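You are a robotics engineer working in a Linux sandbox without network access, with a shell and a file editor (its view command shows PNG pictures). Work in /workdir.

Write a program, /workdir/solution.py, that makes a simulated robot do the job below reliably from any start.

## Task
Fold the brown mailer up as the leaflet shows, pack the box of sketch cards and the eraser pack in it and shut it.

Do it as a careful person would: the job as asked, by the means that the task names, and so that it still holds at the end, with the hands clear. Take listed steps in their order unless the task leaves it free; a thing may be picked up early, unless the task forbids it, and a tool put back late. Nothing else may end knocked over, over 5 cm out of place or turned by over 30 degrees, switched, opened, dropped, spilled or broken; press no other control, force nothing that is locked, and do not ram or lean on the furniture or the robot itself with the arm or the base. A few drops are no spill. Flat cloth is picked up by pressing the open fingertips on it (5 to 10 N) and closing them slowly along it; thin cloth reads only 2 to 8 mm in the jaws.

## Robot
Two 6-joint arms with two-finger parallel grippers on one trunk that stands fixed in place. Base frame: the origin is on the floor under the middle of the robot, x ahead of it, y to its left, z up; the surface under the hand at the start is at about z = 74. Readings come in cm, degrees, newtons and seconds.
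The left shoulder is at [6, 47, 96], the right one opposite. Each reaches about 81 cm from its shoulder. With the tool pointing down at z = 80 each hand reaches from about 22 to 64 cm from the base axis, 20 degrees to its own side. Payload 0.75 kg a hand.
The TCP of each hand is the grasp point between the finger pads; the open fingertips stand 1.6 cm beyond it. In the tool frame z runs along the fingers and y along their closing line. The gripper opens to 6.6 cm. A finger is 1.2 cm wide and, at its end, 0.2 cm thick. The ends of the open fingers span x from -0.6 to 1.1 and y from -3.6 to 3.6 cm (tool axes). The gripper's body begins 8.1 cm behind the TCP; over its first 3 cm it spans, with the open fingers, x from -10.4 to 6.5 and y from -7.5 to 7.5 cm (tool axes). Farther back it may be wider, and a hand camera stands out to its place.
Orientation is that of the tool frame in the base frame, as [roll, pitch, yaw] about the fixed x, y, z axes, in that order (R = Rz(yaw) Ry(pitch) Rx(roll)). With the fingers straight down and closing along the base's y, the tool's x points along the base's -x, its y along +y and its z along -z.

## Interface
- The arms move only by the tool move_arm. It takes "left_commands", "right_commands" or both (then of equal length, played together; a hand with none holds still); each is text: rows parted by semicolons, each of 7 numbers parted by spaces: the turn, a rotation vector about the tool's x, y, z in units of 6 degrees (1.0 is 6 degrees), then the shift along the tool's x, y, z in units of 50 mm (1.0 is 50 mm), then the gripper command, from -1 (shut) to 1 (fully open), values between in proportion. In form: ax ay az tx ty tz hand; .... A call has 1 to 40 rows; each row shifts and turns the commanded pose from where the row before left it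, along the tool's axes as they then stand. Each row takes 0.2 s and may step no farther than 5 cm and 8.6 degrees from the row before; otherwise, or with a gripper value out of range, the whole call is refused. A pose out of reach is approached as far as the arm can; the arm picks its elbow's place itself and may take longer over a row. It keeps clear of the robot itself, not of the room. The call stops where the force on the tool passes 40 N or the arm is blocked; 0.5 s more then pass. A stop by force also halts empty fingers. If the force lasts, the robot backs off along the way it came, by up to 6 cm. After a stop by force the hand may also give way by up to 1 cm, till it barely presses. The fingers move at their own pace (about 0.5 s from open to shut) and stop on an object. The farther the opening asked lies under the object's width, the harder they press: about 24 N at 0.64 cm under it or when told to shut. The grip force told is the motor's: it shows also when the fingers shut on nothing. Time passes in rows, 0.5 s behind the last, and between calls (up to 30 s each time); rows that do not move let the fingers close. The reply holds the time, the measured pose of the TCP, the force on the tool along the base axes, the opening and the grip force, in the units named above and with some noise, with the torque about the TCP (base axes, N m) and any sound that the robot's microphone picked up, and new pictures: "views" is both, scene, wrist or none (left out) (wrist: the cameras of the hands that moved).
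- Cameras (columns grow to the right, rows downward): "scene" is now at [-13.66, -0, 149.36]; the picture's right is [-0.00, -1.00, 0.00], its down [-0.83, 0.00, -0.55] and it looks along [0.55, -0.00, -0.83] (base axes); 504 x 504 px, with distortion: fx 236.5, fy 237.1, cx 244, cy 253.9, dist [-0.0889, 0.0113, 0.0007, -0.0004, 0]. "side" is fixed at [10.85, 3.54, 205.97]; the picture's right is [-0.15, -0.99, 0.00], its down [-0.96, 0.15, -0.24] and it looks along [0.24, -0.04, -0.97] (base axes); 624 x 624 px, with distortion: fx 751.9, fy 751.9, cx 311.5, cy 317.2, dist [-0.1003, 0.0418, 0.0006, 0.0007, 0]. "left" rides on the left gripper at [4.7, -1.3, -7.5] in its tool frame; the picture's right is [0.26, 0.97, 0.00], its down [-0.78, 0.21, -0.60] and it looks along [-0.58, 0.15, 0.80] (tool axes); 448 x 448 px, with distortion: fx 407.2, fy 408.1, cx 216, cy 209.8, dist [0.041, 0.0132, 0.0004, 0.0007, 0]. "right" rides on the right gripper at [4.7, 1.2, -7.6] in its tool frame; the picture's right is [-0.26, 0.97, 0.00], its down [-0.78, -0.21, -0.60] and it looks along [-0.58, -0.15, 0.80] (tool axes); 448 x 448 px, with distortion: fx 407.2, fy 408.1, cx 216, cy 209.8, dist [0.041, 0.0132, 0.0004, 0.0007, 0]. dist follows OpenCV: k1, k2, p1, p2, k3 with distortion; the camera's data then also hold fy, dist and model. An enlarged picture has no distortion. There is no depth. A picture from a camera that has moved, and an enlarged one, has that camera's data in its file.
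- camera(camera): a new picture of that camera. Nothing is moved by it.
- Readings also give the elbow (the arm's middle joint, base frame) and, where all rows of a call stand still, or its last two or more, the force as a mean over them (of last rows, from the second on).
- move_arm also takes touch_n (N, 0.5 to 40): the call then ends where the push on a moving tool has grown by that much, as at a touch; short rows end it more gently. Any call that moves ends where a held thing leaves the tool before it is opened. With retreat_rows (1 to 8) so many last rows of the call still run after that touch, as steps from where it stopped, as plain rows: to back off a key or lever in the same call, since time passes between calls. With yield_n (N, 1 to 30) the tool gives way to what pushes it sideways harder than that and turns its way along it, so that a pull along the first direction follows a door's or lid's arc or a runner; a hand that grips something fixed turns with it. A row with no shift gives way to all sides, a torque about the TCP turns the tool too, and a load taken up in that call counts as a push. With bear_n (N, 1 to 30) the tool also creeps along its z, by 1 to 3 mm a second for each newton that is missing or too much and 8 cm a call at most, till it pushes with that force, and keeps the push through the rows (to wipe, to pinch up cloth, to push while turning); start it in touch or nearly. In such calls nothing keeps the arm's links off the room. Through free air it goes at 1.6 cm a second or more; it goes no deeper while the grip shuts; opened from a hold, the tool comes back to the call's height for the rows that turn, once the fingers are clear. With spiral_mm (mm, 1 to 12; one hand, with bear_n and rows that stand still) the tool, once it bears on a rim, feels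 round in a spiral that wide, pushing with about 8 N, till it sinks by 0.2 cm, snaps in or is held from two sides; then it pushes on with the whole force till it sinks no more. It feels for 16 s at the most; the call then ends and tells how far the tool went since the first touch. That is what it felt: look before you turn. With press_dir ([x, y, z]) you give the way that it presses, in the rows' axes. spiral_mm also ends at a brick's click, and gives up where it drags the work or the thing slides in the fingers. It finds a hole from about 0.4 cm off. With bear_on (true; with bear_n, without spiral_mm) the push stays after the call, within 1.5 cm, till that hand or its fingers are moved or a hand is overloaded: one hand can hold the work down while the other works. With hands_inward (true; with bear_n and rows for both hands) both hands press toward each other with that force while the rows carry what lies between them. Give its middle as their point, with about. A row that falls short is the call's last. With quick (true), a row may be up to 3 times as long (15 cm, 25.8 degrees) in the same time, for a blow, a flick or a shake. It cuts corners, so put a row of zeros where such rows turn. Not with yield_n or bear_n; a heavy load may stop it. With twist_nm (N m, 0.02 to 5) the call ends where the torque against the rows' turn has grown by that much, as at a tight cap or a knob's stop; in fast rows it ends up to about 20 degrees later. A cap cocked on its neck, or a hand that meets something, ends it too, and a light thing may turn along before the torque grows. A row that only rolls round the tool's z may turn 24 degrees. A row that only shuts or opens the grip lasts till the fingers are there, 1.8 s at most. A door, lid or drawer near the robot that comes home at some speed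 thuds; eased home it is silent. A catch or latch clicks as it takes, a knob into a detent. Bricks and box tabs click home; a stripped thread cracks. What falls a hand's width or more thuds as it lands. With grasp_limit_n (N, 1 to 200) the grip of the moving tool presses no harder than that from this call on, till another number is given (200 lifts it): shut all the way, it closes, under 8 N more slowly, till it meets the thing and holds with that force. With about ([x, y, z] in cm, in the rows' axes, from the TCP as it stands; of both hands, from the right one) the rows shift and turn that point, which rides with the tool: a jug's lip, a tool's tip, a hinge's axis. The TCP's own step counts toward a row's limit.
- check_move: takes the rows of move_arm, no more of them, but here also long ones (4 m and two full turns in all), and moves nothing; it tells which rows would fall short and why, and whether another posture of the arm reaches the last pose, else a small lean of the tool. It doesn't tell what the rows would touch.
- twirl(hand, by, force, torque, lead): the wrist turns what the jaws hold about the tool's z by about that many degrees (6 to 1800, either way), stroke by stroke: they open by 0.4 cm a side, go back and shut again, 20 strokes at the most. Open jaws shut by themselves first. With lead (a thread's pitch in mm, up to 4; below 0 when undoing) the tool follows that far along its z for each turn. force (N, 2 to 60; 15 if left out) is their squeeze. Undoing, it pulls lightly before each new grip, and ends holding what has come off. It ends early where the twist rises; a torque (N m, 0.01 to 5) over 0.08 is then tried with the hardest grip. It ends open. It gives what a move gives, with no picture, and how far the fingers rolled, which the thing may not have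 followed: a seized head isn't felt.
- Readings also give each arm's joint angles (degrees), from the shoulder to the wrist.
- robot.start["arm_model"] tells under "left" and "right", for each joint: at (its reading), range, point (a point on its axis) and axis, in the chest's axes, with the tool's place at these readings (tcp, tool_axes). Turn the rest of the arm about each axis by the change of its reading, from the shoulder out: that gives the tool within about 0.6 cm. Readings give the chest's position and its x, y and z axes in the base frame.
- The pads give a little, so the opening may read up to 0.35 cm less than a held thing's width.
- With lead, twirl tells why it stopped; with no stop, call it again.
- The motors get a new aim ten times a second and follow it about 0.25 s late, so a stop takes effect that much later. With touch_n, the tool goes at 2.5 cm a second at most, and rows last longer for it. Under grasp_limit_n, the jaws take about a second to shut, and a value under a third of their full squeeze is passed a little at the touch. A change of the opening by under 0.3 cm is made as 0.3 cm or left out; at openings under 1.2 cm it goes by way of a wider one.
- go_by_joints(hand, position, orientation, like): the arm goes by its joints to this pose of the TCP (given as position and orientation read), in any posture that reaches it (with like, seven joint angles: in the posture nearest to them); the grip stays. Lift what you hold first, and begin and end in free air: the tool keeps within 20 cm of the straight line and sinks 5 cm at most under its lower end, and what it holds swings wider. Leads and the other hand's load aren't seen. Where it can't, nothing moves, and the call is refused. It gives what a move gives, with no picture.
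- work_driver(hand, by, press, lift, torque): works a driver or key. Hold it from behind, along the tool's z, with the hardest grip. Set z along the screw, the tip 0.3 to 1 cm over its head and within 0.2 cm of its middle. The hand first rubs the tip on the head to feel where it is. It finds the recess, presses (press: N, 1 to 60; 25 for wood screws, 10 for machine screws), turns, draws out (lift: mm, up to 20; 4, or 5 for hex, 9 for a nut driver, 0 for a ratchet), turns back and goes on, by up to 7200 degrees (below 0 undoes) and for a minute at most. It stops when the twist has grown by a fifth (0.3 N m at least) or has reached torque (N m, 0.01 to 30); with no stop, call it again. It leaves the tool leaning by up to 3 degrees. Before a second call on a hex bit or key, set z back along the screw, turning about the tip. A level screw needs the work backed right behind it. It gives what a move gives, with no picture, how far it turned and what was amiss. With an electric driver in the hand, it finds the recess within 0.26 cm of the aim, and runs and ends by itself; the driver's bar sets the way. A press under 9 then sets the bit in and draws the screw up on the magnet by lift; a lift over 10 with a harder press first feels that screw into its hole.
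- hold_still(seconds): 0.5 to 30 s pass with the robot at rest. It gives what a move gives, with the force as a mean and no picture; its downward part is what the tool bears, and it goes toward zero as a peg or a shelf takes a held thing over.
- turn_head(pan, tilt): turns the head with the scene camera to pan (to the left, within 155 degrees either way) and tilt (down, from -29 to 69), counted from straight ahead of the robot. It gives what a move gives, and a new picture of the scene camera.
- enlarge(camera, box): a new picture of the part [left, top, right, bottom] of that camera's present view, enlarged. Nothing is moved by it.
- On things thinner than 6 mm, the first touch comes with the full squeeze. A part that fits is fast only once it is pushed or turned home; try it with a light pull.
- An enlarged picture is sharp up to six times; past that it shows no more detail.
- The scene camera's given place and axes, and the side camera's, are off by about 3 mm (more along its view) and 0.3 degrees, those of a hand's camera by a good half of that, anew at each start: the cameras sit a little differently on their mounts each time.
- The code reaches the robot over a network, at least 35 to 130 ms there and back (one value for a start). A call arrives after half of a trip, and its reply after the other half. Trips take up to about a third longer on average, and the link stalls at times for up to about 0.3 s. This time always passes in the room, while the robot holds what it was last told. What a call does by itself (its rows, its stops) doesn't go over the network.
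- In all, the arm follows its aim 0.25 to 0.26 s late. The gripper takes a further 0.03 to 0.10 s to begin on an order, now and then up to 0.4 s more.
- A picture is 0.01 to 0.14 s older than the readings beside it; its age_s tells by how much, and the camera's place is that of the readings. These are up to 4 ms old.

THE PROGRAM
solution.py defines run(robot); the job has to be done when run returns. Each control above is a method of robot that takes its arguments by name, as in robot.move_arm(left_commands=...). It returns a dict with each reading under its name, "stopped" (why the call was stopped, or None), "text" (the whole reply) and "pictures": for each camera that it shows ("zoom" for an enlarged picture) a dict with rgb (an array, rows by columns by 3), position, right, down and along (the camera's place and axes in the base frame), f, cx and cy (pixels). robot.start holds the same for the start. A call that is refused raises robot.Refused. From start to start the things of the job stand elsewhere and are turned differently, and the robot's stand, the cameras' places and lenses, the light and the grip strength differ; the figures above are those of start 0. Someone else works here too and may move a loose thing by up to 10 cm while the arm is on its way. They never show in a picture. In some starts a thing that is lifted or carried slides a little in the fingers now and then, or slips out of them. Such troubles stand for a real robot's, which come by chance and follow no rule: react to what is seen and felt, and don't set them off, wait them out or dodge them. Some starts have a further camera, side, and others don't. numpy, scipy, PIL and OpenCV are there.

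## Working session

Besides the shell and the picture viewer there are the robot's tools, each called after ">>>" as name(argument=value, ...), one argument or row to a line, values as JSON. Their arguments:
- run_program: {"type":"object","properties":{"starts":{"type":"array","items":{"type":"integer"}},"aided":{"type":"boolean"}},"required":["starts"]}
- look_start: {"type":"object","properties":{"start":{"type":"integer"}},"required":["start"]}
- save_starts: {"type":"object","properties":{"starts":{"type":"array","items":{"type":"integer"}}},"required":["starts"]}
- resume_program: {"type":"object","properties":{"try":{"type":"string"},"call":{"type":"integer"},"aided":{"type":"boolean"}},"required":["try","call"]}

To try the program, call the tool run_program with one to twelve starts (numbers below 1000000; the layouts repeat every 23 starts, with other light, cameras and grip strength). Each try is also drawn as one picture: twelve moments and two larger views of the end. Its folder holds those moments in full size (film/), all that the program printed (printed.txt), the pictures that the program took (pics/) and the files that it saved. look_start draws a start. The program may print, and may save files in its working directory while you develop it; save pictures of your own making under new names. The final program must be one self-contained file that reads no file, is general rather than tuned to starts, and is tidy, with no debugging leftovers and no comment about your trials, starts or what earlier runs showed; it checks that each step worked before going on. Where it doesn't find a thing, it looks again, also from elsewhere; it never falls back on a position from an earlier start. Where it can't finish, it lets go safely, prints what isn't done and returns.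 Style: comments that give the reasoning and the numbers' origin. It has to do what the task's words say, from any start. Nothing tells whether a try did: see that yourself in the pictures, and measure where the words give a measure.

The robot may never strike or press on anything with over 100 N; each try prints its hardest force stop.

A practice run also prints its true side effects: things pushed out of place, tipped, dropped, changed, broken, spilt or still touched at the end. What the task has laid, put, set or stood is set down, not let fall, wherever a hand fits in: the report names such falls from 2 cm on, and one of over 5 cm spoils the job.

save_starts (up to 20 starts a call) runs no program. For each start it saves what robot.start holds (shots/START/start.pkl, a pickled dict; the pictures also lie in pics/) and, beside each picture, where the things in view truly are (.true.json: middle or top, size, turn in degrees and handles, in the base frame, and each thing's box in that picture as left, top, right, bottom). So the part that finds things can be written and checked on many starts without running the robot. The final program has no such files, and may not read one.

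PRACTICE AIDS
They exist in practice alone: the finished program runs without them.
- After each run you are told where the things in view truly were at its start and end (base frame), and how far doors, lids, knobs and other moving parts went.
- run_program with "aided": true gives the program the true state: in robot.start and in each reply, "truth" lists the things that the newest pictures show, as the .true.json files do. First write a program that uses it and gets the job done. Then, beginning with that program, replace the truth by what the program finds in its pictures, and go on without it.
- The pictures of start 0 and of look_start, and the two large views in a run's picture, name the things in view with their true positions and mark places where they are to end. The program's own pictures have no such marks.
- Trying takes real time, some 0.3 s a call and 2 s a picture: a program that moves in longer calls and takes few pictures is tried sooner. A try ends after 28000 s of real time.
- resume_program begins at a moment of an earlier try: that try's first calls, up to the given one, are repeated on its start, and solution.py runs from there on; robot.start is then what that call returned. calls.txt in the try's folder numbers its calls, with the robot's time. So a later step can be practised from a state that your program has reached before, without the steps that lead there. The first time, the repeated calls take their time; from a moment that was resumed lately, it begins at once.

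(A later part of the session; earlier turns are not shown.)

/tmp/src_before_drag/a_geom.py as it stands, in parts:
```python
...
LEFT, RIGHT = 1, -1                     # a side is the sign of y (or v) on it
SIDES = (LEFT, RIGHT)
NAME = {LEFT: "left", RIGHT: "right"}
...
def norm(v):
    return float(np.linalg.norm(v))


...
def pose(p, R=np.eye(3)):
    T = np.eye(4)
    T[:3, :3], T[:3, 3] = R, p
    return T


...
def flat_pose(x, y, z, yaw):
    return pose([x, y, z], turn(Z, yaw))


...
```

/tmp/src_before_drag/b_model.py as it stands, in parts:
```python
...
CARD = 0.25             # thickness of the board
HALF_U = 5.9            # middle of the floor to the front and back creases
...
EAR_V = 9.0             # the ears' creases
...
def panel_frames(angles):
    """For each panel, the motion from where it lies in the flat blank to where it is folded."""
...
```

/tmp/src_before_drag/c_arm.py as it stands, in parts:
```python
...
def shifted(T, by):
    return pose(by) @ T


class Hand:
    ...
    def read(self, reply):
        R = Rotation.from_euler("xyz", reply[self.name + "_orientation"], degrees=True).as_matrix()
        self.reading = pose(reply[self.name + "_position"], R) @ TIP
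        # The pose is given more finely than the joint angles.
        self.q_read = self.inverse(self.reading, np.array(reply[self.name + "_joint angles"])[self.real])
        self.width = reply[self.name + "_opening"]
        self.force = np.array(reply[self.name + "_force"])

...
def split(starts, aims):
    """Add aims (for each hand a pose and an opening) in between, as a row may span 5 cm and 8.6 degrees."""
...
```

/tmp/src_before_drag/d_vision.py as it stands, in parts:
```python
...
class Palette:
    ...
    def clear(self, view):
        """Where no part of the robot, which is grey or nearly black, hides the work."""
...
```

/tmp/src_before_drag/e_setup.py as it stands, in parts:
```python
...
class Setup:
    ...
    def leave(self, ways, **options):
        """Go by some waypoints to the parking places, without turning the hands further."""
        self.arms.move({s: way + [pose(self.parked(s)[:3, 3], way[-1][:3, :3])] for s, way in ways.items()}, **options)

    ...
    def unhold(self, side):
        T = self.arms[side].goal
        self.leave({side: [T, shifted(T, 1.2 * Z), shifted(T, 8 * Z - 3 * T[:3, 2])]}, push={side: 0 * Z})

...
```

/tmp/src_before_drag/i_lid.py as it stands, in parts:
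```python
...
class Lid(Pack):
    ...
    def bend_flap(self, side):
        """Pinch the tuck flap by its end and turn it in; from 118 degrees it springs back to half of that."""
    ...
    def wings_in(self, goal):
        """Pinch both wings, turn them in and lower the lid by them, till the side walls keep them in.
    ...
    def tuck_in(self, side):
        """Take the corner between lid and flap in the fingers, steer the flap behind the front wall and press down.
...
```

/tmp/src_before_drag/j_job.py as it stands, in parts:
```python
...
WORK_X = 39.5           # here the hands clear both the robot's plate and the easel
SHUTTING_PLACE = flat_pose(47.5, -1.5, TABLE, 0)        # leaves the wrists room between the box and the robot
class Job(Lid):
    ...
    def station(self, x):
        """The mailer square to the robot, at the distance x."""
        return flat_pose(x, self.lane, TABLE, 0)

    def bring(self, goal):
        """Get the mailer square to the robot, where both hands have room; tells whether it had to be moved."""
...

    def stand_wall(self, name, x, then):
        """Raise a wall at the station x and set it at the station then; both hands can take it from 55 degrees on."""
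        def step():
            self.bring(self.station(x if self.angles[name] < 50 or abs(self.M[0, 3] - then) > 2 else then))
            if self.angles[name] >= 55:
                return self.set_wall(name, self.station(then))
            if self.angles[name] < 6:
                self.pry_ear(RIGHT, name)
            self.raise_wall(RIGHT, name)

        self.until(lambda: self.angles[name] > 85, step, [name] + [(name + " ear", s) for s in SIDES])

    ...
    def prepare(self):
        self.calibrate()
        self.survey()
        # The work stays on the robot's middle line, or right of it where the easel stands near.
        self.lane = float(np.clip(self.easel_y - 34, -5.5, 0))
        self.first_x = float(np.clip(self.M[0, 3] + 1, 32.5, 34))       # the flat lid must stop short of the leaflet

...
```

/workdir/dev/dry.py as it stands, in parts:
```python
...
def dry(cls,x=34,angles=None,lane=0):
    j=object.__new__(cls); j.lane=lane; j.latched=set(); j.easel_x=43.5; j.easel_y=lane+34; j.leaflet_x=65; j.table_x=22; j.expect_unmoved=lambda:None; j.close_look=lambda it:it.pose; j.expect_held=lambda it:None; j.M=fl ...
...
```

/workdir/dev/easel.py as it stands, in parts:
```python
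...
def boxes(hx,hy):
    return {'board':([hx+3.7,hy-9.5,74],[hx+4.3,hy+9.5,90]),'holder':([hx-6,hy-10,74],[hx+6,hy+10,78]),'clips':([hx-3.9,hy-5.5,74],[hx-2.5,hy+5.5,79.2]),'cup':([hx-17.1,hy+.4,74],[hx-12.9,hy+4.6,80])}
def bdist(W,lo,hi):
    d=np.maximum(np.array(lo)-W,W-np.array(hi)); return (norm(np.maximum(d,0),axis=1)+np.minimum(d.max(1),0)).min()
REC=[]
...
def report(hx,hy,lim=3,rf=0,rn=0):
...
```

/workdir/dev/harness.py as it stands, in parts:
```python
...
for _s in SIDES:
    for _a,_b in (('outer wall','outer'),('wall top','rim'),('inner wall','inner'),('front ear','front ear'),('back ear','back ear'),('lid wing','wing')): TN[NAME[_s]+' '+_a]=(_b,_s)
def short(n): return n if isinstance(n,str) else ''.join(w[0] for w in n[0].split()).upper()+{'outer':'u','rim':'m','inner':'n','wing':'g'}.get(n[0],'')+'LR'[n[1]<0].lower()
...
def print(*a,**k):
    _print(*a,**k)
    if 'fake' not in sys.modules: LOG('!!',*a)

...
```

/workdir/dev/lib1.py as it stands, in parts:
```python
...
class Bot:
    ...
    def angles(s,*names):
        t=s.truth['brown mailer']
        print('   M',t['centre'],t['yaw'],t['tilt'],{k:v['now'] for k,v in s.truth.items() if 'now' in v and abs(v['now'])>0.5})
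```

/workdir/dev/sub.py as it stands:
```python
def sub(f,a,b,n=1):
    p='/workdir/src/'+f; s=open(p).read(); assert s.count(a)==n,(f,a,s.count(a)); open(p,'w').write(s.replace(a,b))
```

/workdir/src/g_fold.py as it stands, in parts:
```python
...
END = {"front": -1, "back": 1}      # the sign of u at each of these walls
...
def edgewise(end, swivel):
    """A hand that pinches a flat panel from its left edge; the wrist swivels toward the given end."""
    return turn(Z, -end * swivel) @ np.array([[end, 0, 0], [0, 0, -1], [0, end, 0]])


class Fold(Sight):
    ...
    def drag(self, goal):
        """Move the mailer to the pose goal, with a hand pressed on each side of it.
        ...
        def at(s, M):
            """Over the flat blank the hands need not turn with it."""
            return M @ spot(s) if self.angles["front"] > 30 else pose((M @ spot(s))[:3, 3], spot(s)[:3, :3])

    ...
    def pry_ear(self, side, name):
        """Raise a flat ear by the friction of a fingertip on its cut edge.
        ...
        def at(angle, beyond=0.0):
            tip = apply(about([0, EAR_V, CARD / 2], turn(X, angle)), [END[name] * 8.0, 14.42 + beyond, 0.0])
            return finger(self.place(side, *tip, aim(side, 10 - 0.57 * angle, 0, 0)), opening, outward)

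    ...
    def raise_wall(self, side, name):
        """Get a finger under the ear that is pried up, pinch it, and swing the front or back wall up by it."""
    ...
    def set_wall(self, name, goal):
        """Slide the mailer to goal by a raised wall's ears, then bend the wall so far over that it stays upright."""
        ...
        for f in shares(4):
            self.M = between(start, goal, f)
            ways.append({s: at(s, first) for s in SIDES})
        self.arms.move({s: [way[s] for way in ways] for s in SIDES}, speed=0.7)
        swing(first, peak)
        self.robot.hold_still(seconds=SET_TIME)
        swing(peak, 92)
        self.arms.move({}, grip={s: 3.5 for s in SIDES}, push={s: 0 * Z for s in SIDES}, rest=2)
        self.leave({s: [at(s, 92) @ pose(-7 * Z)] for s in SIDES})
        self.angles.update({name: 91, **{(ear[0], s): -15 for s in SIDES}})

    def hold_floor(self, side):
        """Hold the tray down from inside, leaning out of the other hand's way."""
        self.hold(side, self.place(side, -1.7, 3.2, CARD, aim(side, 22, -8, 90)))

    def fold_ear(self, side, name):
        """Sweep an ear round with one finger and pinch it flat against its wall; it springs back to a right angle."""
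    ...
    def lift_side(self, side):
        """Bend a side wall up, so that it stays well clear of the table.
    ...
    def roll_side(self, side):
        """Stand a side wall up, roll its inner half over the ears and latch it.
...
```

View /workdir/pics/m.png

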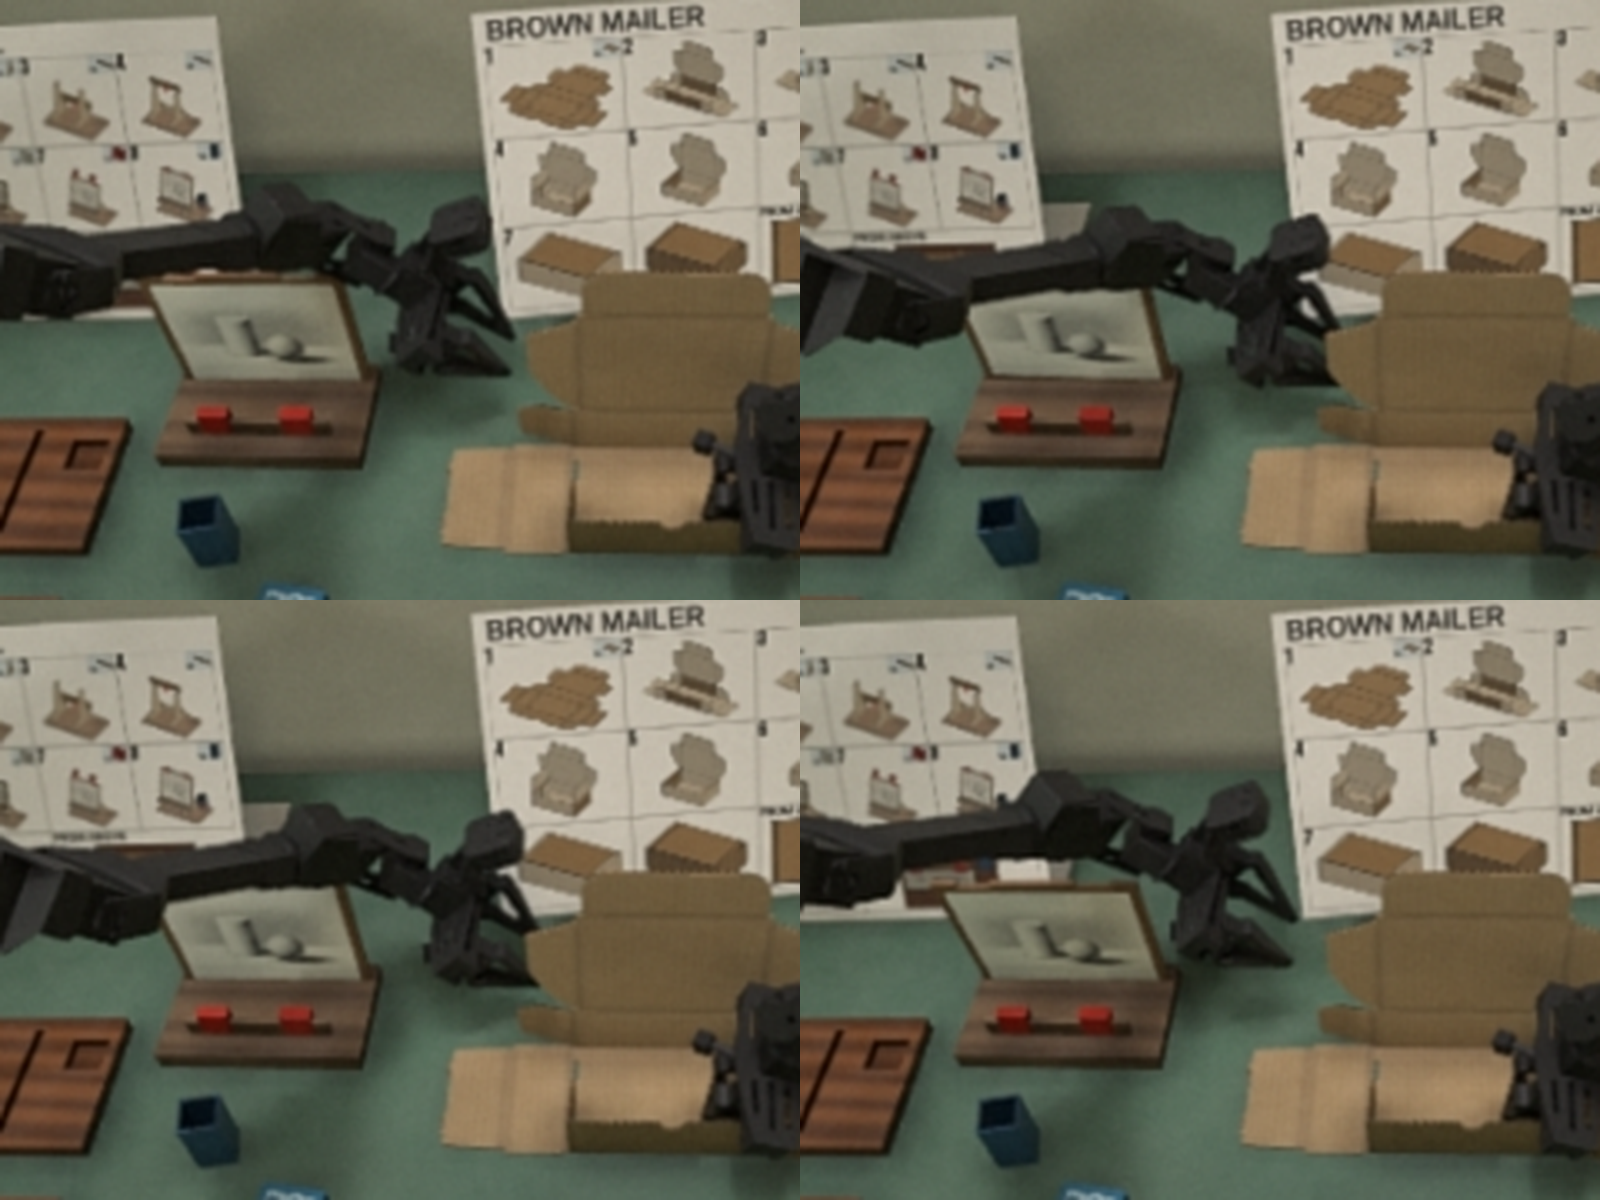

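```bash
cd /workdir; sed -i 's/(norm(np.maximum(d,0),axis=1)/(np.linalg.norm(np.maximum(d,0),axis=1)/' dev/easel.py
python3 dev/dry.py <<'E'
exec(open('/workdir/dev/easel.py').read())
j=dry(Job,39.57,lane=-5.54,angles={'front':92,'back':90,('back ear',LEFT):-15,('back ear',RIGHT):-15,('front ear',LEFT):92}); j.arms.quiet=True
j.fold_ear(LEFT,'back')
report(49.1+.2,34.0-.7,lim=7)
E
cat >> dev/easel.py <<'E'
def whole(hx,hy,first_x=33,lane=None):
    REC.clear(); j=dry(Job,first_x); j.easel_x,j.easel_y=hx-5.5,hy-10; j.lane=float(np.clip(j.easel_y-34,-5.5,0)) if lane is None else lane; j.arms.quiet=True
    j.follow=lambda:None; j.M=j.station(first_x)
    j.label='back'; j.pry_ear(RIGHT,'back'); j.raise_wall(RIGHT,'back'); j.set_wall('back',j.station(35.5)); j.drag(j.station(WORK_X))
    j.label='front'; j.pry_ear(RIGHT,'front'); j.raise_wall(RIGHT,'front'); j.set_wall('front',j.station(WORK_X))
    for s in SIDES:
        j.label='ears'+NAME[s]; j.hold_floor(-s); j.label+='F'; j.fold_ear(s,'front'); j.label+='B'; j.fold_ear(s,'back'); j.unhold(-s)
    for s in SIDES: j.label='side'+NAME[s]; j.lift_side(s); j.roll_side(s)
    j.label='flap'; j.bend_flap(RIGHT); j.label='wings'; j.wings_in(SHUTTING_PLACE); j.label='tuck'; j.tuck_in(RIGHT); j.label='redrag'; j.drag(SHUTTING_PLACE)
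    return j
E
python3 dev/dry.py <<'E' 2>&1 | grep -v "^[a-z_]*:[0-9]"
exec(open('/workdir/dev/easel.py').read())
whole(49,33.5)
for h in ((49,33.5),(54,28.5),(49,28.5),(44,33.5)): report(*h,lim=3,rf=3,rn=3)
E
```

```text
holder 49.300000000000004 33.3
     come<fold_ear hand/board=0.3 neck/board=2.5 hand/holder=4.1 fore/board=4.6
     fold_ear fore/board=2.5 neck/board=2.5 hand/board=3.0 hand/holder=3.9
     sweep<fold_ear fore/board=2.9 neck/board=2.9 hand/board=5.4 hand/holder=4.4
     leave<fold_ear hand/holder=4.6 hand/board=2.6 hand/clips=6.8
holder 49 33.5
    back come<set_wall hand/holder=2.4
    back set_wall<whole hand/holder=0.9
    back pinch<set_wall hand/holder=2.5
    back swing<set_wall hand/holder=0.8
    back leave<set_wall hand/holder=-0.6 hand/clips=0.2
    earsleftFB come<fold_ear hand/board=0.3 neck/board=-0.4 fore/board=1.6
    earsleftFB fold_ear<whole fore/board=-0.4 neck/board=-0.4
    earsleftFB sweep<fold_ear fore/board=-0.0 neck/board=-0.0
    earsleftFB leave<fold_ear hand/board=2.5
holder 54 28.5
    back come<set_wall hand/cup=1.1
    back set_wall<whole hand/cup=1.9 hand/holder=1.8
    back swing<set_wall hand/holder=-0.3 hand/clips=2.5
    back leave<set_wall hand/holder=1.5 hand/cup=1.6
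    front come<set_wall hand/cup=1.6
    front set_wall<whole hand/cup=2.4
    earsleftFB come<fold_ear hand/board=-0.3 neck/board=2.5 hand/clips=2.9
    earsleftFB fold_ear<whole neck/board=2.5 hand/board=-0.1 hand/holder=0.6 hand/clips=2.9 fore/board=2.6
    earsleftFB sweep<fold_ear hand/board=2.5 hand/holder=-0.0
    earsleftFB leave<fold_ear hand/holder=2.1
    sideleft come<lift_side hand/cup=1.2
    sideleft lift_side<whole hand/cup=0.5
    sideleft come<roll_side hand/cup=0.2
    sideleft roll_side<whole hand/cup=0.8
    wings wings_in<whole hand/board=2.4
holder 49 28.5
    back come<set_wall hand/cup=1.7 hand/holder=2.4
    back set_wall<whole hand/holder=-2.0 hand/cup=2.4 hand/clips=0.7
    back pinch<set_wall hand/holder=1.9
    back swing<set_wall hand/holder=-2.0 hand/clips=0.6 hand/board=3.0
    back leave<set_wall hand/board=1.9 hand/holder=-0.9 hand/clips=-0.5
    front come<set_wall hand/cup=1.2
    front set_wall<whole hand/cup=2.0
    front swing<set_wall hand/holder=2.5
    front leave<set_wall hand/cup=0.3
    earsleftFB come<fold_ear hand/board=-0.2 neck/board=-2.5 fore/board=1.6
    earsleftFB fold_ear<whole fore/board=-1.8 neck/board=-2.5 hand/board=-0.1 hand/holder=0.6
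    earsleftFB sweep<fold_ear fore/board=-1.5 neck/board=-1.9 hand/board=0.9 hand/holder=-0.0
    earsleftFB leave<fold_ear hand/board=0.8 hand/holder=1.7
    sideleft come<lift_side hand/cup=1.2
    sideleft lift_side<whole hand/cup=0.5
    sideleft come<roll_side hand/cup=0.1
    sideleft roll_side<whole hand/cup=0.6
    wings wings_in<whole hand/board=0.6
holder 44 33.5
    back come<set_wall hand/board=1.1 hand/holder=0.1 hand/clips=0.2 fore/board=2.6 neck/board=2.5
    back set_wall<whole fore/board=0.4 neck/board=0.4 hand/holder=-1.1 hand/clips=1.0 hand/board=2.4
    back pinch<set_wall fore/board=2.8 neck/board=2.8 hand/holder=0.7
    back swing<set_wall fore/board=0.4 neck/board=0.4 hand/holder=0.7 hand/board=2.2
    back leave<set_wall fore/board=1.0 neck/board=1.0 hand/board=0.9 hand/holder=-0.7 hand/clips=0.9
    front come<set_wall hand/holder=2.3
    front set_wall<whole hand/holder=1.3
    front pinch<set_wall hand/holder=1.6
    front swing<set_wall hand/holder=1.6
    earsleftFB come<fold_ear hand/board=0.3 neck/board=1.7
    earsleftFB fold_ear<whole fore/board=0.6 neck/board=1.7
    earsleftFB sweep<fold_ear fore/board=-1.2 neck/board=-1.2
    earsleftFB leave<fold_ear fore/board=1.4 neck/board=1.3 hand/board=0.7
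    sideleft come<lift_side hand/board=-0.3 hand/holder=1.2 hand/clips=2.2
    sideleft lift_side<whole hand/board=-0.3 hand/holder=-0.4 hand/clips=1.7
    sideleft come<roll_side hand/holder=1.6 hand/clips=0.9
    sideleft roll_side<whole hand/holder=1.6 hand/clips=0.9
    tuck come<hold_rim hand/board=-0.2
    tuck hold_rim<tuck_in hand/board=-0.0
    tuck leave<unhold hand/board=0.6
    redrag come<drag hand/board=1.6
    redrag drag<whole hand/board=1.7
    redrag leave<drag hand/board=1.6
```

```bash
cd /workdir; rm -rf /tmp/src_v1final; cp -r src /tmp/src_v1final; cat >> dev/easel.py <<'E'
def whole2(hx,hy,far,first_x=33,quiet=True):
    REC.clear(); j=dry(Job,first_x); j.easel_x,j.easel_y=hx-5.5,hy-10; j.lane=max(far,-5.5); j.arms.quiet=quiet
    st=lambda x,y:flat_pose(x,y,74,0)
    j.follow=lambda:None; j.M=st(first_x,j.lane)
    j.label='back'; j.pry_ear(RIGHT,'back'); j.raise_wall(RIGHT,'back'); j.set_wall('back',st(35.5,far)); j.drag(st(WORK_X,j.lane))
    j.label='front'; j.pry_ear(RIGHT,'front'); j.raise_wall(RIGHT,'front'); j.set_wall('front',st(WORK_X,far))
    for s in SIDES:
        j.label='ears'+NAME[s]; j.hold_floor(-s); j.label+='F'; j.fold_ear(s,'front'); j.label+='B'; j.fold_ear(s,'back'); j.unhold(-s)
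    for s in SIDES:
        j.label='side'+NAME[s]
        if s==RIGHT: j.latched.add(LEFT); j.drag(st(WORK_X,j.lane))
        j.lift_side(s); j.roll_side(s)
    j.label='flap'; j.bend_flap(RIGHT); j.label='wings'; j.wings_in(SHUTTING_PLACE); j.label='tuck'; j.tuck_in(RIGHT); j.label='redrag'; j.drag(SHUTTING_PLACE)
    return j
E
python3 dev/dry.py <<'E' 2>&1
exec(open('/workdir/dev/easel.py').read())
print('--- far -5.5'); whole2(49,38.5,-5.5); report(49,38.5,lim=3,rf=3,rn=3)
print('--- far -10.5'); whole2(49,33.5,-10.5); report(49,33.5,lim=3,rf=3,rn=3); report(44,33.5,lim=2,rf=3,rn=3)
print('--- far -12'); whole2(54,28.5,-12,34)
for h in ((54,28.5),(49,28.5)): report(*h,lim=3,rf=3,rn=3)
E
```

```text
--- far -5.5
swing:1438<set_wall [28] l:pitch=12.4@27
swing:1438<set_wall [22] l:pitch=12.4@0
holder 49 38.5
    back come<set_wall hand/holder=2.7
    back leave<set_wall hand/holder=1.4
--- far -10.5
swing:1438<set_wall [28] l:pitch=6.7@27
swing:1438<set_wall [22] l:pitch=6.7@0
swing:1438<set_wall [28] l:limit6=7.6@27
swing:1438<set_wall [22] l:limit6=7.6@0
fold_ear:1485<whole2 [6] l:limit2=9.3@5
roll_side:1569<whole2 [11] l:reach=-0.6@10 l:limit2=7.2@10
roll_side:1569<whole2 [5] l:reach=-0.4@0 l:limit2=7.4@0
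latch_side:1581<roll_side [2] l:reach=-0.1@1 l:limit2=7.2@1
latch_side:1584<roll_side [2] l:reach=-0.1@0 l:limit2=7.2@0
latch_side:1585<roll_side [6] l:reach=0.5@0 l:limit2=9.3@0
latch_side:1590<roll_side [8] l:reach=-1.1@5 l:limit2=3.2@5
latch_side:1591<roll_side [3] l:reach=0.9@0
latch_side:1592<roll_side [2] l:reach=0.9@0
leave:927<latch_side [13] l:reach=-0.2@2
holder 49 33.5
    back come<set_wall hand/holder=2.4
    back set_wall<whole2 hand/holder=2.2
    back pinch<set_wall hand/holder=2.5
    back leave<set_wall hand/holder=1.4
holder 44 33.5
    back come<set_wall hand/board=1.1 hand/holder=0.1 hand/clips=0.2
    back set_wall<whole2 hand/holder=-1.1 hand/clips=1.0
    back pinch<set_wall hand/holder=0.7
    back leave<set_wall fore/board=1.8 neck/board=1.6 hand/board=1.3 hand/holder=1.4
    front set_wall<whole2 hand/holder=1.3
    front pinch<set_wall hand/holder=1.6
    sideleft lift_side<whole2 hand/holder=1.0
    sideleft come<roll_side hand/holder=1.6
    sideleft roll_side<whole2 hand/holder=1.7
    tuck come<hold_rim hand/board=-0.2
    tuck hold_rim<tuck_in hand/board=-0.0
    tuck leave<unhold hand/board=0.6
    redrag come<drag hand/board=1.6
    redrag drag<whole2 hand/board=1.7
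    redrag leave<drag hand/board=1.6
--- far -12
swing:1438<set_wall [28] l:pitch=5.2@27
swing:1438<set_wall [22] l:pitch=5.2@0
swing:1438<set_wall [28] l:limit6=4.9@27
swing:1438<set_wall [22] l:limit6=4.9@0
fold_ear:1485<whole2 [6] l:limit2=7.3@5
sweep:1480<fold_ear [21] l:limit2=8.6@0
roll_side:1569<whole2 [11] l:reach=-1.9@10 l:limit2=0.2@10
roll_side:1569<whole2 [5] l:reach=-1.7@0 l:limit2=1.0@0
latch_side:1581<roll_side [2] l:reach=-1.4@1 l:limit2=1.6@1
latch_side:1584<roll_side [2] l:reach=-1.4@0 l:limit2=1.6@0
latch_side:1585<roll_side [6] l:reach=-0.7@0 l:limit2=4.7@0
latch_side:1590<roll_side [8] l:reach=-2.3@5 l:limit2=-6.7@5
latch_side:1591<roll_side [3] l:jump=-25.4@0 l:reach=-0.4@0 l:limit2=6.0@0
latch_side:1592<roll_side [2] l:reach=-0.4@0 l:limit2=6.0@0
leave:927<latch_side [14] l:reach=-1.4@2 l:limit2=8.7@0
holder 54 28.5
    back come<set_wall hand/cup=1.1
    back set_wall<whole2 hand/cup=2.0
    back leave<set_wall hand/holder=1.5
    front come<set_wall hand/cup=1.6
    front set_wall<whole2 hand/cup=2.4
    wings wings_in<whole2 hand/board=2.4
holder 49 28.5
    back come<set_wall hand/board=2.3 hand/holder=1.4 hand/cup=2.4
    back set_wall<whole2 hand/board=2.5 hand/holder=0.4 hand/clips=2.9 hand/cup=2.9
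    back pinch<set_wall hand/holder=1.0 hand/clips=3.0
    back swing<set_wall hand/holder=2.2
    back leave<set_wall hand/holder=-0.5 hand/clips=1.4
    front come<set_wall hand/cup=1.2
    front set_wall<whole2 hand/cup=2.0
    earsleftFB come<fold_ear hand/board=1.3 neck/board=0.7 fore/board=1.7
    earsleftFB fold_ear<whole2 fore/board=0.7 neck/board=0.7
    earsleftFB sweep<fold_ear fore/board=1.3 neck/board=1.3
    earsleftFB leave<fold_ear hand/board=2.9
    wings wings_in<whole2 hand/board=0.6
```

```bash
cd /workdir; python3 dev/dry.py <<'E' 2>&1
exec(open('/workdir/dev/easel.py').read())
def rows(hx,hy,lim=2.5):
    out=[]
    for k,(name,fore,neck,W) in enumerate(REC):
        d,b=min((bdist(W,lo,hi),b) for b,(lo,hi) in boxes(hx,hy).items())
        if d<lim:
            lo,hi=boxes(hx,hy)[b]; dd=np.maximum(np.array(lo)-W,W-np.array(hi)); i=(np.linalg.norm(np.maximum(dd,0),axis=1)+np.minimum(dd.max(1),0)).argmin()
            out.append('%d %s %s %.1f at %s'%(k,name.split()[-1][:5],b,d,W[i].round(1)))
    print('\n'.join(out[::2]))
for h,x0 in (((49,33.5),32.5),((54,28.5),34)):
    REC.clear(); j=dry(Job,x0,lane=-5.5,angles={'back':74}); j.arms.quiet=True
    j.set_wall('back',flat_pose(35.5,-5.5,74,0)); print(h,len(REC)); rows(*h)
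j.arms.quiet=True
E
python3 dev/dry.py <<'E' 2>&1
j=dry(Job,35.5,lane=-5.5,angles={'back':92})
for wall,b in ((92,0),(120,-26),(160,-44)):
    F=panel_frames({'back':wall,('back ear',LEFT):b})[('back ear',LEFT)]
    T=j.M@F@pose([HALF_U+3.7,EAR_V+1.3,CARD/2],edgewise(1,33))
    SHOTS.append((j.M,{**j.angles,'back':wall,('back ear',LEFT):b},[(T,.3)]))
E
```

```text
swing:1438<set_wall [28] l:pitch=12.4@27
swing:1438<set_wall [22] l:pitch=12.4@0
(49, 33.5) 124
39 come< holder 2.4 at [40.7 24.8 78.6]
41 set_w holder 2.3 at [40.8 23.8 78.7]
43 set_w holder 2.3 at [40.8 23.8 78.9]
45 set_w holder 2.3 at [40.8 23.1 78.5]
52 set_w holder 2.0 at [41.4 22.3 78. ]
54 set_w holder 1.5 at [42.2 22.3 78. ]
56 set_w holder 1.2 at [42.1 22.8 75.1]
58 set_w holder 0.8 at [42.8 22.8 75.1]
60 swing holder 0.8 at [43.4 22.7 75.1]
62 swing holder 0.9 at [43.8 22.6 75.2]
64 swing holder 0.9 at [43.2 22.6 75.5]
66 swing holder 0.9 at [43.6 22.6 75.8]
68 swing holder 1.2 at [44.7 22.3 76.3]
70 swing holder 1.5 at [45.7 22.  77.1]
72 swing holder 1.9 at [46.5 21.6 78.1]
100 swing holder 2.1 at [46.7 21.5 78.6]
102 swing holder 1.6 at [46.1 21.9 77.4]
104 swing holder 1.3 at [45.1 22.2 76.5]
106 swing holder 1.0 at [44.  22.5 75.9]
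108 swing holder 0.9 at [43.  22.6 75.5]
110 set_w holder 0.9 at [43.  22.6 75.5]
112 set_w holder 0.9 at [43.  22.6 75.5]
114 leave clips 0.3 at [46.1 28.1 79.5]
swing:1438<set_wall [28] l:pitch=12.4@27
swing:1438<set_wall [22] l:pitch=12.4@0
(54, 28.5) 120
38 come< cup 1.5 at [41.5 28.2 81.3]
40 come< cup 1.2 at [41.1 27.7 78.6]
60 swing holder 2.1 at [45.9 22.3 75.5]
62 swing holder 1.0 at [47.  21.9 76.2]
64 swing holder -0.0 at [48.  21.4 77. ]
66 swing holder -0.2 at [48.4 19.2 77.8]
68 swing holder 0.6 at [47.5 19.3 78.4]
70 swing holder 1.3 at [47.2 18.1 79. ]
72 swing holder 2.2 at [46.5 18.6 79.6]
93 swing holder 2.1 at [46.5 18.6 79.5]
95 swing holder 1.2 at [47.2 18.2 78.8]
97 swing holder 0.6 at [47.8 20.3 78.5]
99 swing holder -0.3 at [48.3 19.3 77.6]
101 swing holder 0.1 at [47.9 21.5 76.9]
103 swing holder 1.2 at [46.8 22.  76. ]
105 set_w holder 1.8 at [46.2 22.2 75.6]
107 set_w holder 1.8 at [46.2 22.2 75.6]
109 leave holder 1.4 at [46.6 25.1 77.6]
111 leave cup 1.7 at [41.1 28.1 81.5]
```

View /workdir/pics/m.png

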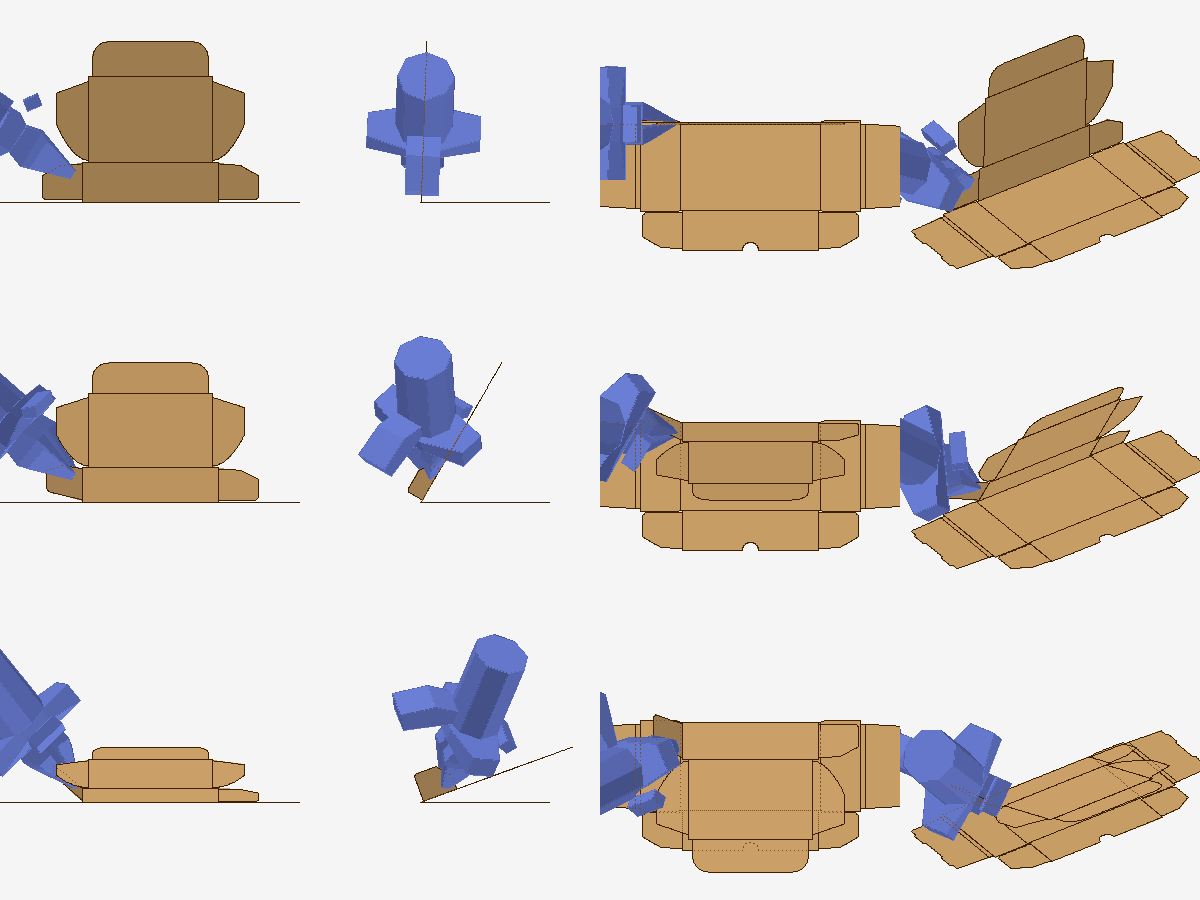

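```bash
cd /workdir; python3 dev/dry.py <<'E' 2>&1
exec(open('/workdir/dev/easel.py').read())
def best(hx,hy,sel=''):
    return min((round(bdist(P,lo,hi)-r,1),b,n.split()[-1][:5]) for n,fore,neck,W in REC if sel in n for b,(lo,hi) in boxes(hx,hy).items() for P,r in((W,0),(fore,3),(neck,3)))
ONLY+=['pitch','plate','limit','reach','jump']
for x,y in ((35.5,0),(34,0),(35.5,-5.5),(34,-5.5),(34.5,-7),(34,-7),(35.5,-7.5)):
    print('==',x,y)
    REC.clear(); j=dry(Job,33.5,lane=max(y,-5.5),angles={'back':74})
    j.set_wall('back',flat_pose(x,y,74,0))
    if y: print([(h,best(*h,'swing'),best(*h,'leave')) for h in ((49,33.5),(54,28.5))])
E
```

```text
== 35.5 0
== 34 0
== 35.5 -5.5
swing:1438<set_wall [28] l:pitch=12.4@27
swing:1438<set_wall [22] l:pitch=12.4@0
[((49, 33.5), (np.float64(0.8), 'holder', 'swing'), (np.float64(-0.6), 'holder', 'leave')), ((54, 28.5), (np.float64(-0.4), 'holder', 'swing'), (np.float64(1.4), 'holder', 'leave'))]
== 34 -5.5
swing:1438<set_wall [28] l:pitch=12.8@27
swing:1438<set_wall [22] l:pitch=12.8@0
[((49, 33.5), (np.float64(1.0), 'holder', 'swing'), (np.float64(-0.6), 'holder', 'leave')), ((54, 28.5), (np.float64(0.7), 'holder', 'swing'), (np.float64(1.0), 'cup', 'leave'))]
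== 34.5 -7
swing:1438<set_wall [28] l:pitch=10.9@27
swing:1438<set_wall [22] l:pitch=10.9@0
[((49, 33.5), (np.float64(2.4), 'holder', 'swing'), (np.float64(-0.2), 'holder', 'leave')), ((54, 28.5), (np.float64(0.3), 'holder', 'swing'), (np.float64(1.8), 'cup', 'leave'))]
== 34 -7
swing:1438<set_wall [28] l:pitch=11.0@27
swing:1438<set_wall [22] l:pitch=11.0@0
[((49, 33.5), (np.float64(2.4), 'holder', 'swing'), (np.float64(-0.2), 'holder', 'leave')), ((54, 28.5), (np.float64(0.7), 'holder', 'swing'), (np.float64(1.8), 'cup', 'leave'))]
== 35.5 -7.5
swing:1438<set_wall [28] l:pitch=10.1@27
swing:1438<set_wall [22] l:pitch=10.1@0
[((49, 33.5), (np.float64(2.7), 'holder', 'swing'), (np.float64(-0.1), 'holder', 'leave')), ((54, 28.5), (np.float64(-0.4), 'holder', 'swing'), (np.float64(1.4), 'holder', 'leave'))]
```

```bash
cd /workdir; python3 dev/dry.py <<'E' 2>&1
exec(open('/workdir/dev/easel.py').read())
def best(hx,hy,sel=''):
    return min((round(float(bdist(P,lo,hi)-r),1),b,n.split()[-1][:5]) for n,fore,neck,W in REC if sel in n for b,(lo,hi) in boxes(hx,hy).items() for P,r in((W,0),(fore,3),(neck,3)))
ONLY+=['pitch','plate','limit','reach','jump']
for x,y in ((39.5,-5.5),(39.5,-8),(39.5,-9.5),(39.5,-11),(38.5,-9.5),(38.5,-11),(35,-5.5),(34,-5.5),(35,-8)):
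    print('==',x,y)
    REC.clear(); j=dry(Job,x,lane=y,angles={'back':90,'front':90,**{(n+' ear',s):-15 for n in END for s in SIDES}})
    j.hold_floor(RIGHT)
    if x>37: j.fold_ear(LEFT,'front')
    j.fold_ear(LEFT,'back')
    print([(h,best(*h)) for h in ((49,33.5),(54,28.5),(49,38.5),(54,33.5),(49,28.5),(44,33.5))])
E
```

```text
== 39.5 -5.5
[((49, 33.5), (-0.4, 'board', 'come<')), ((54, 28.5), (-0.3, 'board', 'come<')), ((49, 38.5), (3.1, 'board', 'come<')), ((54, 33.5), (3.0, 'board', 'come<')), ((49, 28.5), (-2.6, 'board', 'come<')), ((44, 33.5), (-1.2, 'board', 'sweep'))]
== 39.5 -8
[((49, 33.5), (1.3, 'board', 'come<')), ((54, 28.5), (1.2, 'board', 'come<')), ((49, 38.5), (5.0, 'board', 'come<')), ((54, 33.5), (3.9, 'board', 'come<')), ((49, 28.5), (-2.1, 'board', 'come<')), ((44, 33.5), (1.0, 'board', 'sweep'))]
== 39.5 -9.5
[((49, 33.5), (2.4, 'board', 'come<')), ((54, 28.5), (2.7, 'board', 'come<')), ((49, 38.5), (6.2, 'board', 'come<')), ((54, 33.5), (4.6, 'board', 'come<')), ((49, 28.5), (-1.1, 'board', 'come<')), ((44, 33.5), (2.1, 'board', 'come<'))]
== 39.5 -11
fold_ear:1485< [6] l:limit2=8.5@5
sweep:1480<fold_ear [21] l:limit2=9.7@0
[((49, 33.5), (3.4, 'board', 'come<')), ((54, 28.5), (3.2, 'board', 'come<')), ((49, 38.5), (7.4, 'board', 'come<')), ((54, 33.5), (5.4, 'board', 'come<')), ((49, 28.5), (-0.1, 'board', 'fold_')), ((44, 33.5), (2.9, 'board', 'come<'))]
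== 38.5 -9.5
[((49, 33.5), (2.6, 'board', 'come<')), ((54, 28.5), (3.0, 'board', 'come<')), ((49, 38.5), (6.3, 'board', 'come<')), ((54, 33.5), (5.4, 'board', 'come<')), ((49, 28.5), (-0.7, 'board', 'fold_')), ((44, 33.5), (2.2, 'board', 'come<'))]
== 38.5 -11
[((49, 33.5), (3.6, 'board', 'come<')), ((54, 28.5), (4.1, 'board', 'come<')), ((49, 38.5), (7.6, 'board', 'come<')), ((54, 33.5), (6.1, 'board', 'come<')), ((49, 28.5), (0.2, 'board', 'fold_')), ((44, 33.5), (3.1, 'board', 'come<'))]
== 35 -5.5
[((49, 33.5), (2.6, 'board', 'come<')), ((54, 28.5), (0.4, 'holder', 'sweep')), ((49, 38.5), (4.8, 'board', 'come<')), ((54, 33.5), (4.0, 'holder', 'fold_')), ((49, 28.5), (-0.2, 'board', 'come<')), ((44, 33.5), (-0.5, 'board', 'come<'))]
== 34 -5.5
hold:958<hold_floor [6] r:pitch=14.4@2
[((49, 33.5), (3.5, 'board', 'come<')), ((54, 28.5), (0.6, 'holder', 'fold_')), ((49, 38.5), (5.5, 'board', 'come<')), ((54, 33.5), (4.0, 'holder', 'fold_')), ((49, 28.5), (-0.2, 'board', 'come<')), ((44, 33.5), (-0.3, 'board', 'come<'))]
== 35 -8
hold:958<hold_floor [6] r:pitch=14.0@2
[((49, 33.5), (3.6, 'board', 'come<')), ((54, 28.5), (2.3, 'holder', 'fold_')), ((49, 38.5), (6.4, 'board', 'come<')), ((54, 33.5), (5.8, 'holder', 'come<')), ((49, 28.5), (1.1, 'board', 'come<')), ((44, 33.5), (1.3, 'board', 'come<'))]
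```

```bash
cd /workdir; cat dev/sub.py; grep -n "lane\|WORK_X\|first_x" src/*.py
```

```text
def sub(f,a,b,n=1):
    p='/workdir/src/'+f; s=open(p).read(); assert s.count(a)==n,(f,a,s.count(a)); open(p,'w').write(s.replace(a,b))
src/d_vision.py:201:    """An image of the view as a map of the plane at height z."""
src/d_w_fit.py:207:    """A small box's pose on the plane that it lies on, from the guess A, and its score."""
src/g_fold.py:115:        self.hold(-side, self.place(-side, -1, v + side * self.lane / 4, CARD, R), OPEN)
src/h_pack.py:175:        y = item.side * max(item.side * (y + self.lane), beside.max(initial=0) + 5.5)
src/j_job.py:5:WORK_X = 39.5           # here the hands clear both the robot's plate and the easel
src/j_job.py:28:        return flat_pose(x, self.lane, TABLE, 0)
src/j_job.py:67:            self.bring(self.station(WORK_X))
src/j_job.py:79:            self.bring(self.station(WORK_X))
src/j_job.py:93:            if self.bring(self.station(WORK_X)):
src/j_job.py:115:                self.bring(self.station(WORK_X))
src/j_job.py:119:                    self.bring(self.station(WORK_X))
src/j_job.py:129:        self.lane = float(np.clip(self.easel_y - 34, -5.5, 0))
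src/j_job.py:130:        self.first_x = float(np.clip(self.M[0, 3] + 1, 32.5, 34))       # the flat lid must stop short of the leaflet
src/j_job.py:137:                + [("standing the back wall up", lambda: self.stand_wall("back", self.first_x, 35.5)),
src/j_job.py:138:                   ("standing the front wall up", lambda: self.stand_wall("front", WORK_X, WORK_X))]
```

```bash
cd /workdir; python3 - <<'E'
exec(open('dev/sub.py').read())
sub('j_job.py','''WORK_X = 39.5           # here the hands clear both the robot's plate and the easel
''','''WORK_X = 39.5           # here the hands clear both the robot's plate and the easel
BACK_X = 33.5           # here the lid, laid over toward the robot, just clears the plate
''')
sub('j_job.py','''    def stand_wall(self, name, x, then):
        """Raise a wall at the station x and set it at the station then; both hands can take it from 55 degrees on."""
        def step():
            self.bring(self.station(x if self.angles[name] < 50 or abs(self.M[0, 3] - then) > 2 else then))
            if self.angles[name] >= 55:
                return self.set_wall(name, self.station(then))
''','''    def stand_wall(self, name):
        """Raise a wall at one place and set it at another; both hands can take it from 55 degrees on."""
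        first, then = ((self.station(self.first_x), self.station(BACK_X)) if name == "back"
                       else (self.station(WORK_X), self.folding_place))

        def step():
            self.bring(first if self.angles[name] < 50 or norm((self.M - then)[:3, 3]) > 1.6 else then)
            if self.angles[name] >= 55:
                return self.set_wall(name, then)
''')
sub('j_job.py','''            self.bring(self.station(WORK_X))
            self.hold_floor(-side)''','''            self.bring(self.folding_place)
            self.hold_floor(-side)''')
sub('j_job.py','''            self.bring(self.station(WORK_X))
            (self.lift_side''','''            self.bring(self.folding_place)
            (self.lift_side''')
sub('j_job.py','''        # The work stays on the robot's middle line, or right of it where the easel stands near.
        self.lane = float(np.clip(self.easel_y - 34, -5.5, 0))
''','''        # The work stays on the robot's middle line, or right of it where the easel stands near. The left hand can
        # follow it by 5.5 cm, and by 3 more where it leans out, as it does to fold the ears and the side walls.
        self.lane, more = np.clip(self.easel_y - 34, -5.5, 0), np.clip(self.easel_y - 28.5, -3, 0)
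        self.folding_place = shifted(self.station(WORK_X), [more / 3, more, 0])
''')
sub('j_job.py','''                + [("standing the back wall up", lambda: self.stand_wall("back", self.first_x, 35.5)),
                   ("standing the front wall up", lambda: self.stand_wall("front", WORK_X, WORK_X))]
''','''                + [("standing the %s wall up" % name, partial(self.stand_wall, name)) for name in ("back", "front")]
''')
sub('g_fold.py','''        self.leave({s: [at(s, 92) @ pose(-7 * Z)] for s in SIDES})
''','''        # The hands rise once they are off the ears: their cameras hang lower than the easel's foot is high.
        self.leave({s: [at(s, 92) @ pose(-3 * Z), shifted(at(s, 92) @ pose(-7 * Z), 4 * Z)] for s in SIDES})
''')
E
cat >> dev/easel.py <<'E'
def whole3(hx,hy,first_x=33,quiet=True,off=(0,0)):
    REC.clear(); j=dry(Job,first_x); j.easel_x,j.easel_y=hx-5.5,hy-10; j.calibrate=j.survey=lambda:None; j.M=flat_pose(first_x-1,0,74,0); j.prepare(); j.arms.quiet=quiet
    st=lambda x:shifted(j.station(x),[*off,0]); fp=shifted(j.folding_place,[*off,0])
    j.follow=lambda:None; j.M=st(j.first_x)
    j.label='back'; j.pry_ear(RIGHT,'back'); j.raise_wall(RIGHT,'back'); j.set_wall('back',j.station(BACK_X)); j.drag(st(WORK_X))
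    j.label='front'; j.pry_ear(RIGHT,'front'); j.raise_wall(RIGHT,'front'); j.set_wall('front',j.folding_place); j.M=fp
    for s in SIDES:
        j.label='ears'+NAME[s]; j.hold_floor(-s); j.label+='F'; j.fold_ear(s,'front'); j.label+='B'; j.fold_ear(s,'back'); j.unhold(-s)
    for s in SIDES: j.label='side'+NAME[s]; j.lift_side(s); j.roll_side(s); j.latched.add(s)
    j.drag(st(WORK_X)); OBST.clear()
    j.label='flap'; j.bend_flap(RIGHT); j.label='wings'; j.wings_in(SHUTTING_PLACE); j.label='tuck'; j.tuck_in(RIGHT); j.label='redrag'; j.drag(SHUTTING_PLACE)
    return j
E
python3 dev/dry.py <<'E' 2>&1
exec(open('/workdir/dev/easel.py').read())
ONLY+=['pitch','plate','limit','reach','jump','cards','eraser','LWg','WG']
for h in ((49,38.5),(49,33.5),(54,28.5)):
    print('---',h); OBST['cards']=(flat_pose(50,-43.5,74,-25),(9.2,5.6,1.8)); OBST['eraser']=(flat_pose(27.5,27.5,74,80),(5.6,4,1.8))
    whole3(*h,first_x=34 if h[0]>50 else 32.5,quiet=False); report(*h,lim=2.5,rf=3,rn=3)
E
python3 dev/dry.py <<'E' 2>&1
for n,a in (('back',{'back':74}),('front',{'back':90,'front':74})):
    j=dry(Job,39.5,lane=0,angles=a); j.set_wall(n,j.M)
E
```

```text
--- (49, 38.5)
swing:1438<set_wall [28] l:pitch=13.0@27
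swing:1438<set_wall [22] l:pitch=13.0@0
come:934<set_wall [56] l:eraser=2.6@54
set_wall:1442<whole3 [6] l:eraser=2.6@0
pinch:947<set_wall [4] l:eraser=3.0@0
set_wall:1448<whole3 [4] l:eraser=3.0@0
swing:1438<set_wall [28] l:eraser=1.8@10
swing:1438<set_wall [22] l:eraser=1.8@16
set_wall:1452<whole3 [4] l:eraser=1.8@0
leave:927<set_wall [12] l:eraser=1.3@0
leave:927<wings_in [11] l:plate/wrist=-0.7@0 r:plate/wrist=-0.7@0
holder 49 38.5
--- (49, 33.5)
swing:1438<set_wall [28] l:pitch=13.0@27
swing:1438<set_wall [22] l:pitch=13.0@0
come:934<set_wall [56] l:eraser=2.6@54
set_wall:1442<whole3 [6] l:eraser=2.6@0
pinch:947<set_wall [4] l:eraser=3.0@0
set_wall:1448<whole3 [8] l:eraser=2.9@0
leave:927<set_wall [12] l:eraser=2.1@0
roll_side:1570<whole3 [12] r:limit6=7.1@11
roll_side:1570<whole3 [11] r:limit6=9.6@0
leave:927<wings_in [11] l:plate/wrist=-0.7@0 r:plate/wrist=-0.7@0
holder 49 33.5
    back set_wall<whole3 hand/holder=1.2
    back swing<set_wall hand/holder=1.0
    back leave<set_wall hand/holder=-0.7 hand/clips=2.3
    earsleftFB come<fold_ear fore/board=2.2 neck/board=1.9
    earsleftFB fold_ear<whole3 fore/board=1.9 neck/board=1.9
--- (54, 28.5)
swing:1438<set_wall [28] l:pitch=13.0@27
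swing:1438<set_wall [22] l:pitch=13.0@0
come:934<set_wall [56] l:eraser=2.6@54
set_wall:1442<whole3 [6] l:eraser=2.6@0
pinch:947<set_wall [4] l:eraser=3.0@0
set_wall:1448<whole3 [8] l:eraser=2.9@0
leave:927<set_wall [12] l:eraser=2.1@0
roll_side:1570<whole3 [12] r:limit6=7.1@11
roll_side:1570<whole3 [11] r:limit6=9.6@0
leave:927<wings_in [11] l:plate/wrist=-0.7@0 r:plate/wrist=-0.7@0
holder 54 28.5
    back come<set_wall hand/cup=1.1
    back set_wall<whole3 hand/cup=2.0
    back swing<set_wall hand/holder=1.1
    back leave<set_wall hand/cup=2.0
    front come<set_wall hand/cup=1.6
    front set_wall<whole3 hand/cup=2.4
    earsleftFB come<fold_ear hand/board=2.1
    wings wings_in<whole3 hand/board=2.4
set_wall:1442< [6] l:table/d405=0.7@5 r:table/d405=0.7@5
pinch:947<set_wall [4] l:table/d405=0.7@0 r:table/d405=0.7@0 l:BEl/f=-0.0@2 r:BEr/f=-0.0@2
set_wall:1448< [4] l:BEl/f=-0.0@0 l:table/d405=0.7@0 r:BEr/f=-0.0@0 r:table/d405=0.7@0
swing:1438<set_wall [28] l:BEl/f=-0.2@2 l:table/d405=0.7@0 r:BEr/f=-0.2@2 r:table/d405=0.7@0
swing:1438<set_wall [22] l:BEl/f=-0.2@10 r:BEr/f=-0.2@10
set_wall:1442< [6] l:table/d405=0.7@5 r:table/d405=0.7@5
pinch:947<set_wall [4] l:table/d405=0.7@0 r:table/d405=0.7@0 l:FEl/f=-0.0@2 r:FEr/f=-0.0@2
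set_wall:1448< [4] l:FEl/f=-0.0@0 l:table/d405=0.7@0 r:FEr/f=-0.0@0 r:table/d405=0.7@0
swing:1438<set_wall [28] l:FEl/f=-0.2@2 l:table/d405=0.7@0 r:FEr/f=-0.2@2 r:table/d405=0.7@0 l:Wgl/cam=-0.1@27 r:Wgr/cam=-0.1@27
swing:1438<set_wall [22] l:FEl/f=-0.2@10 l:Wgl/cam=-0.1@0 r:FEr/f=-0.2@10 r:Wgr/cam=-0.1@0
```

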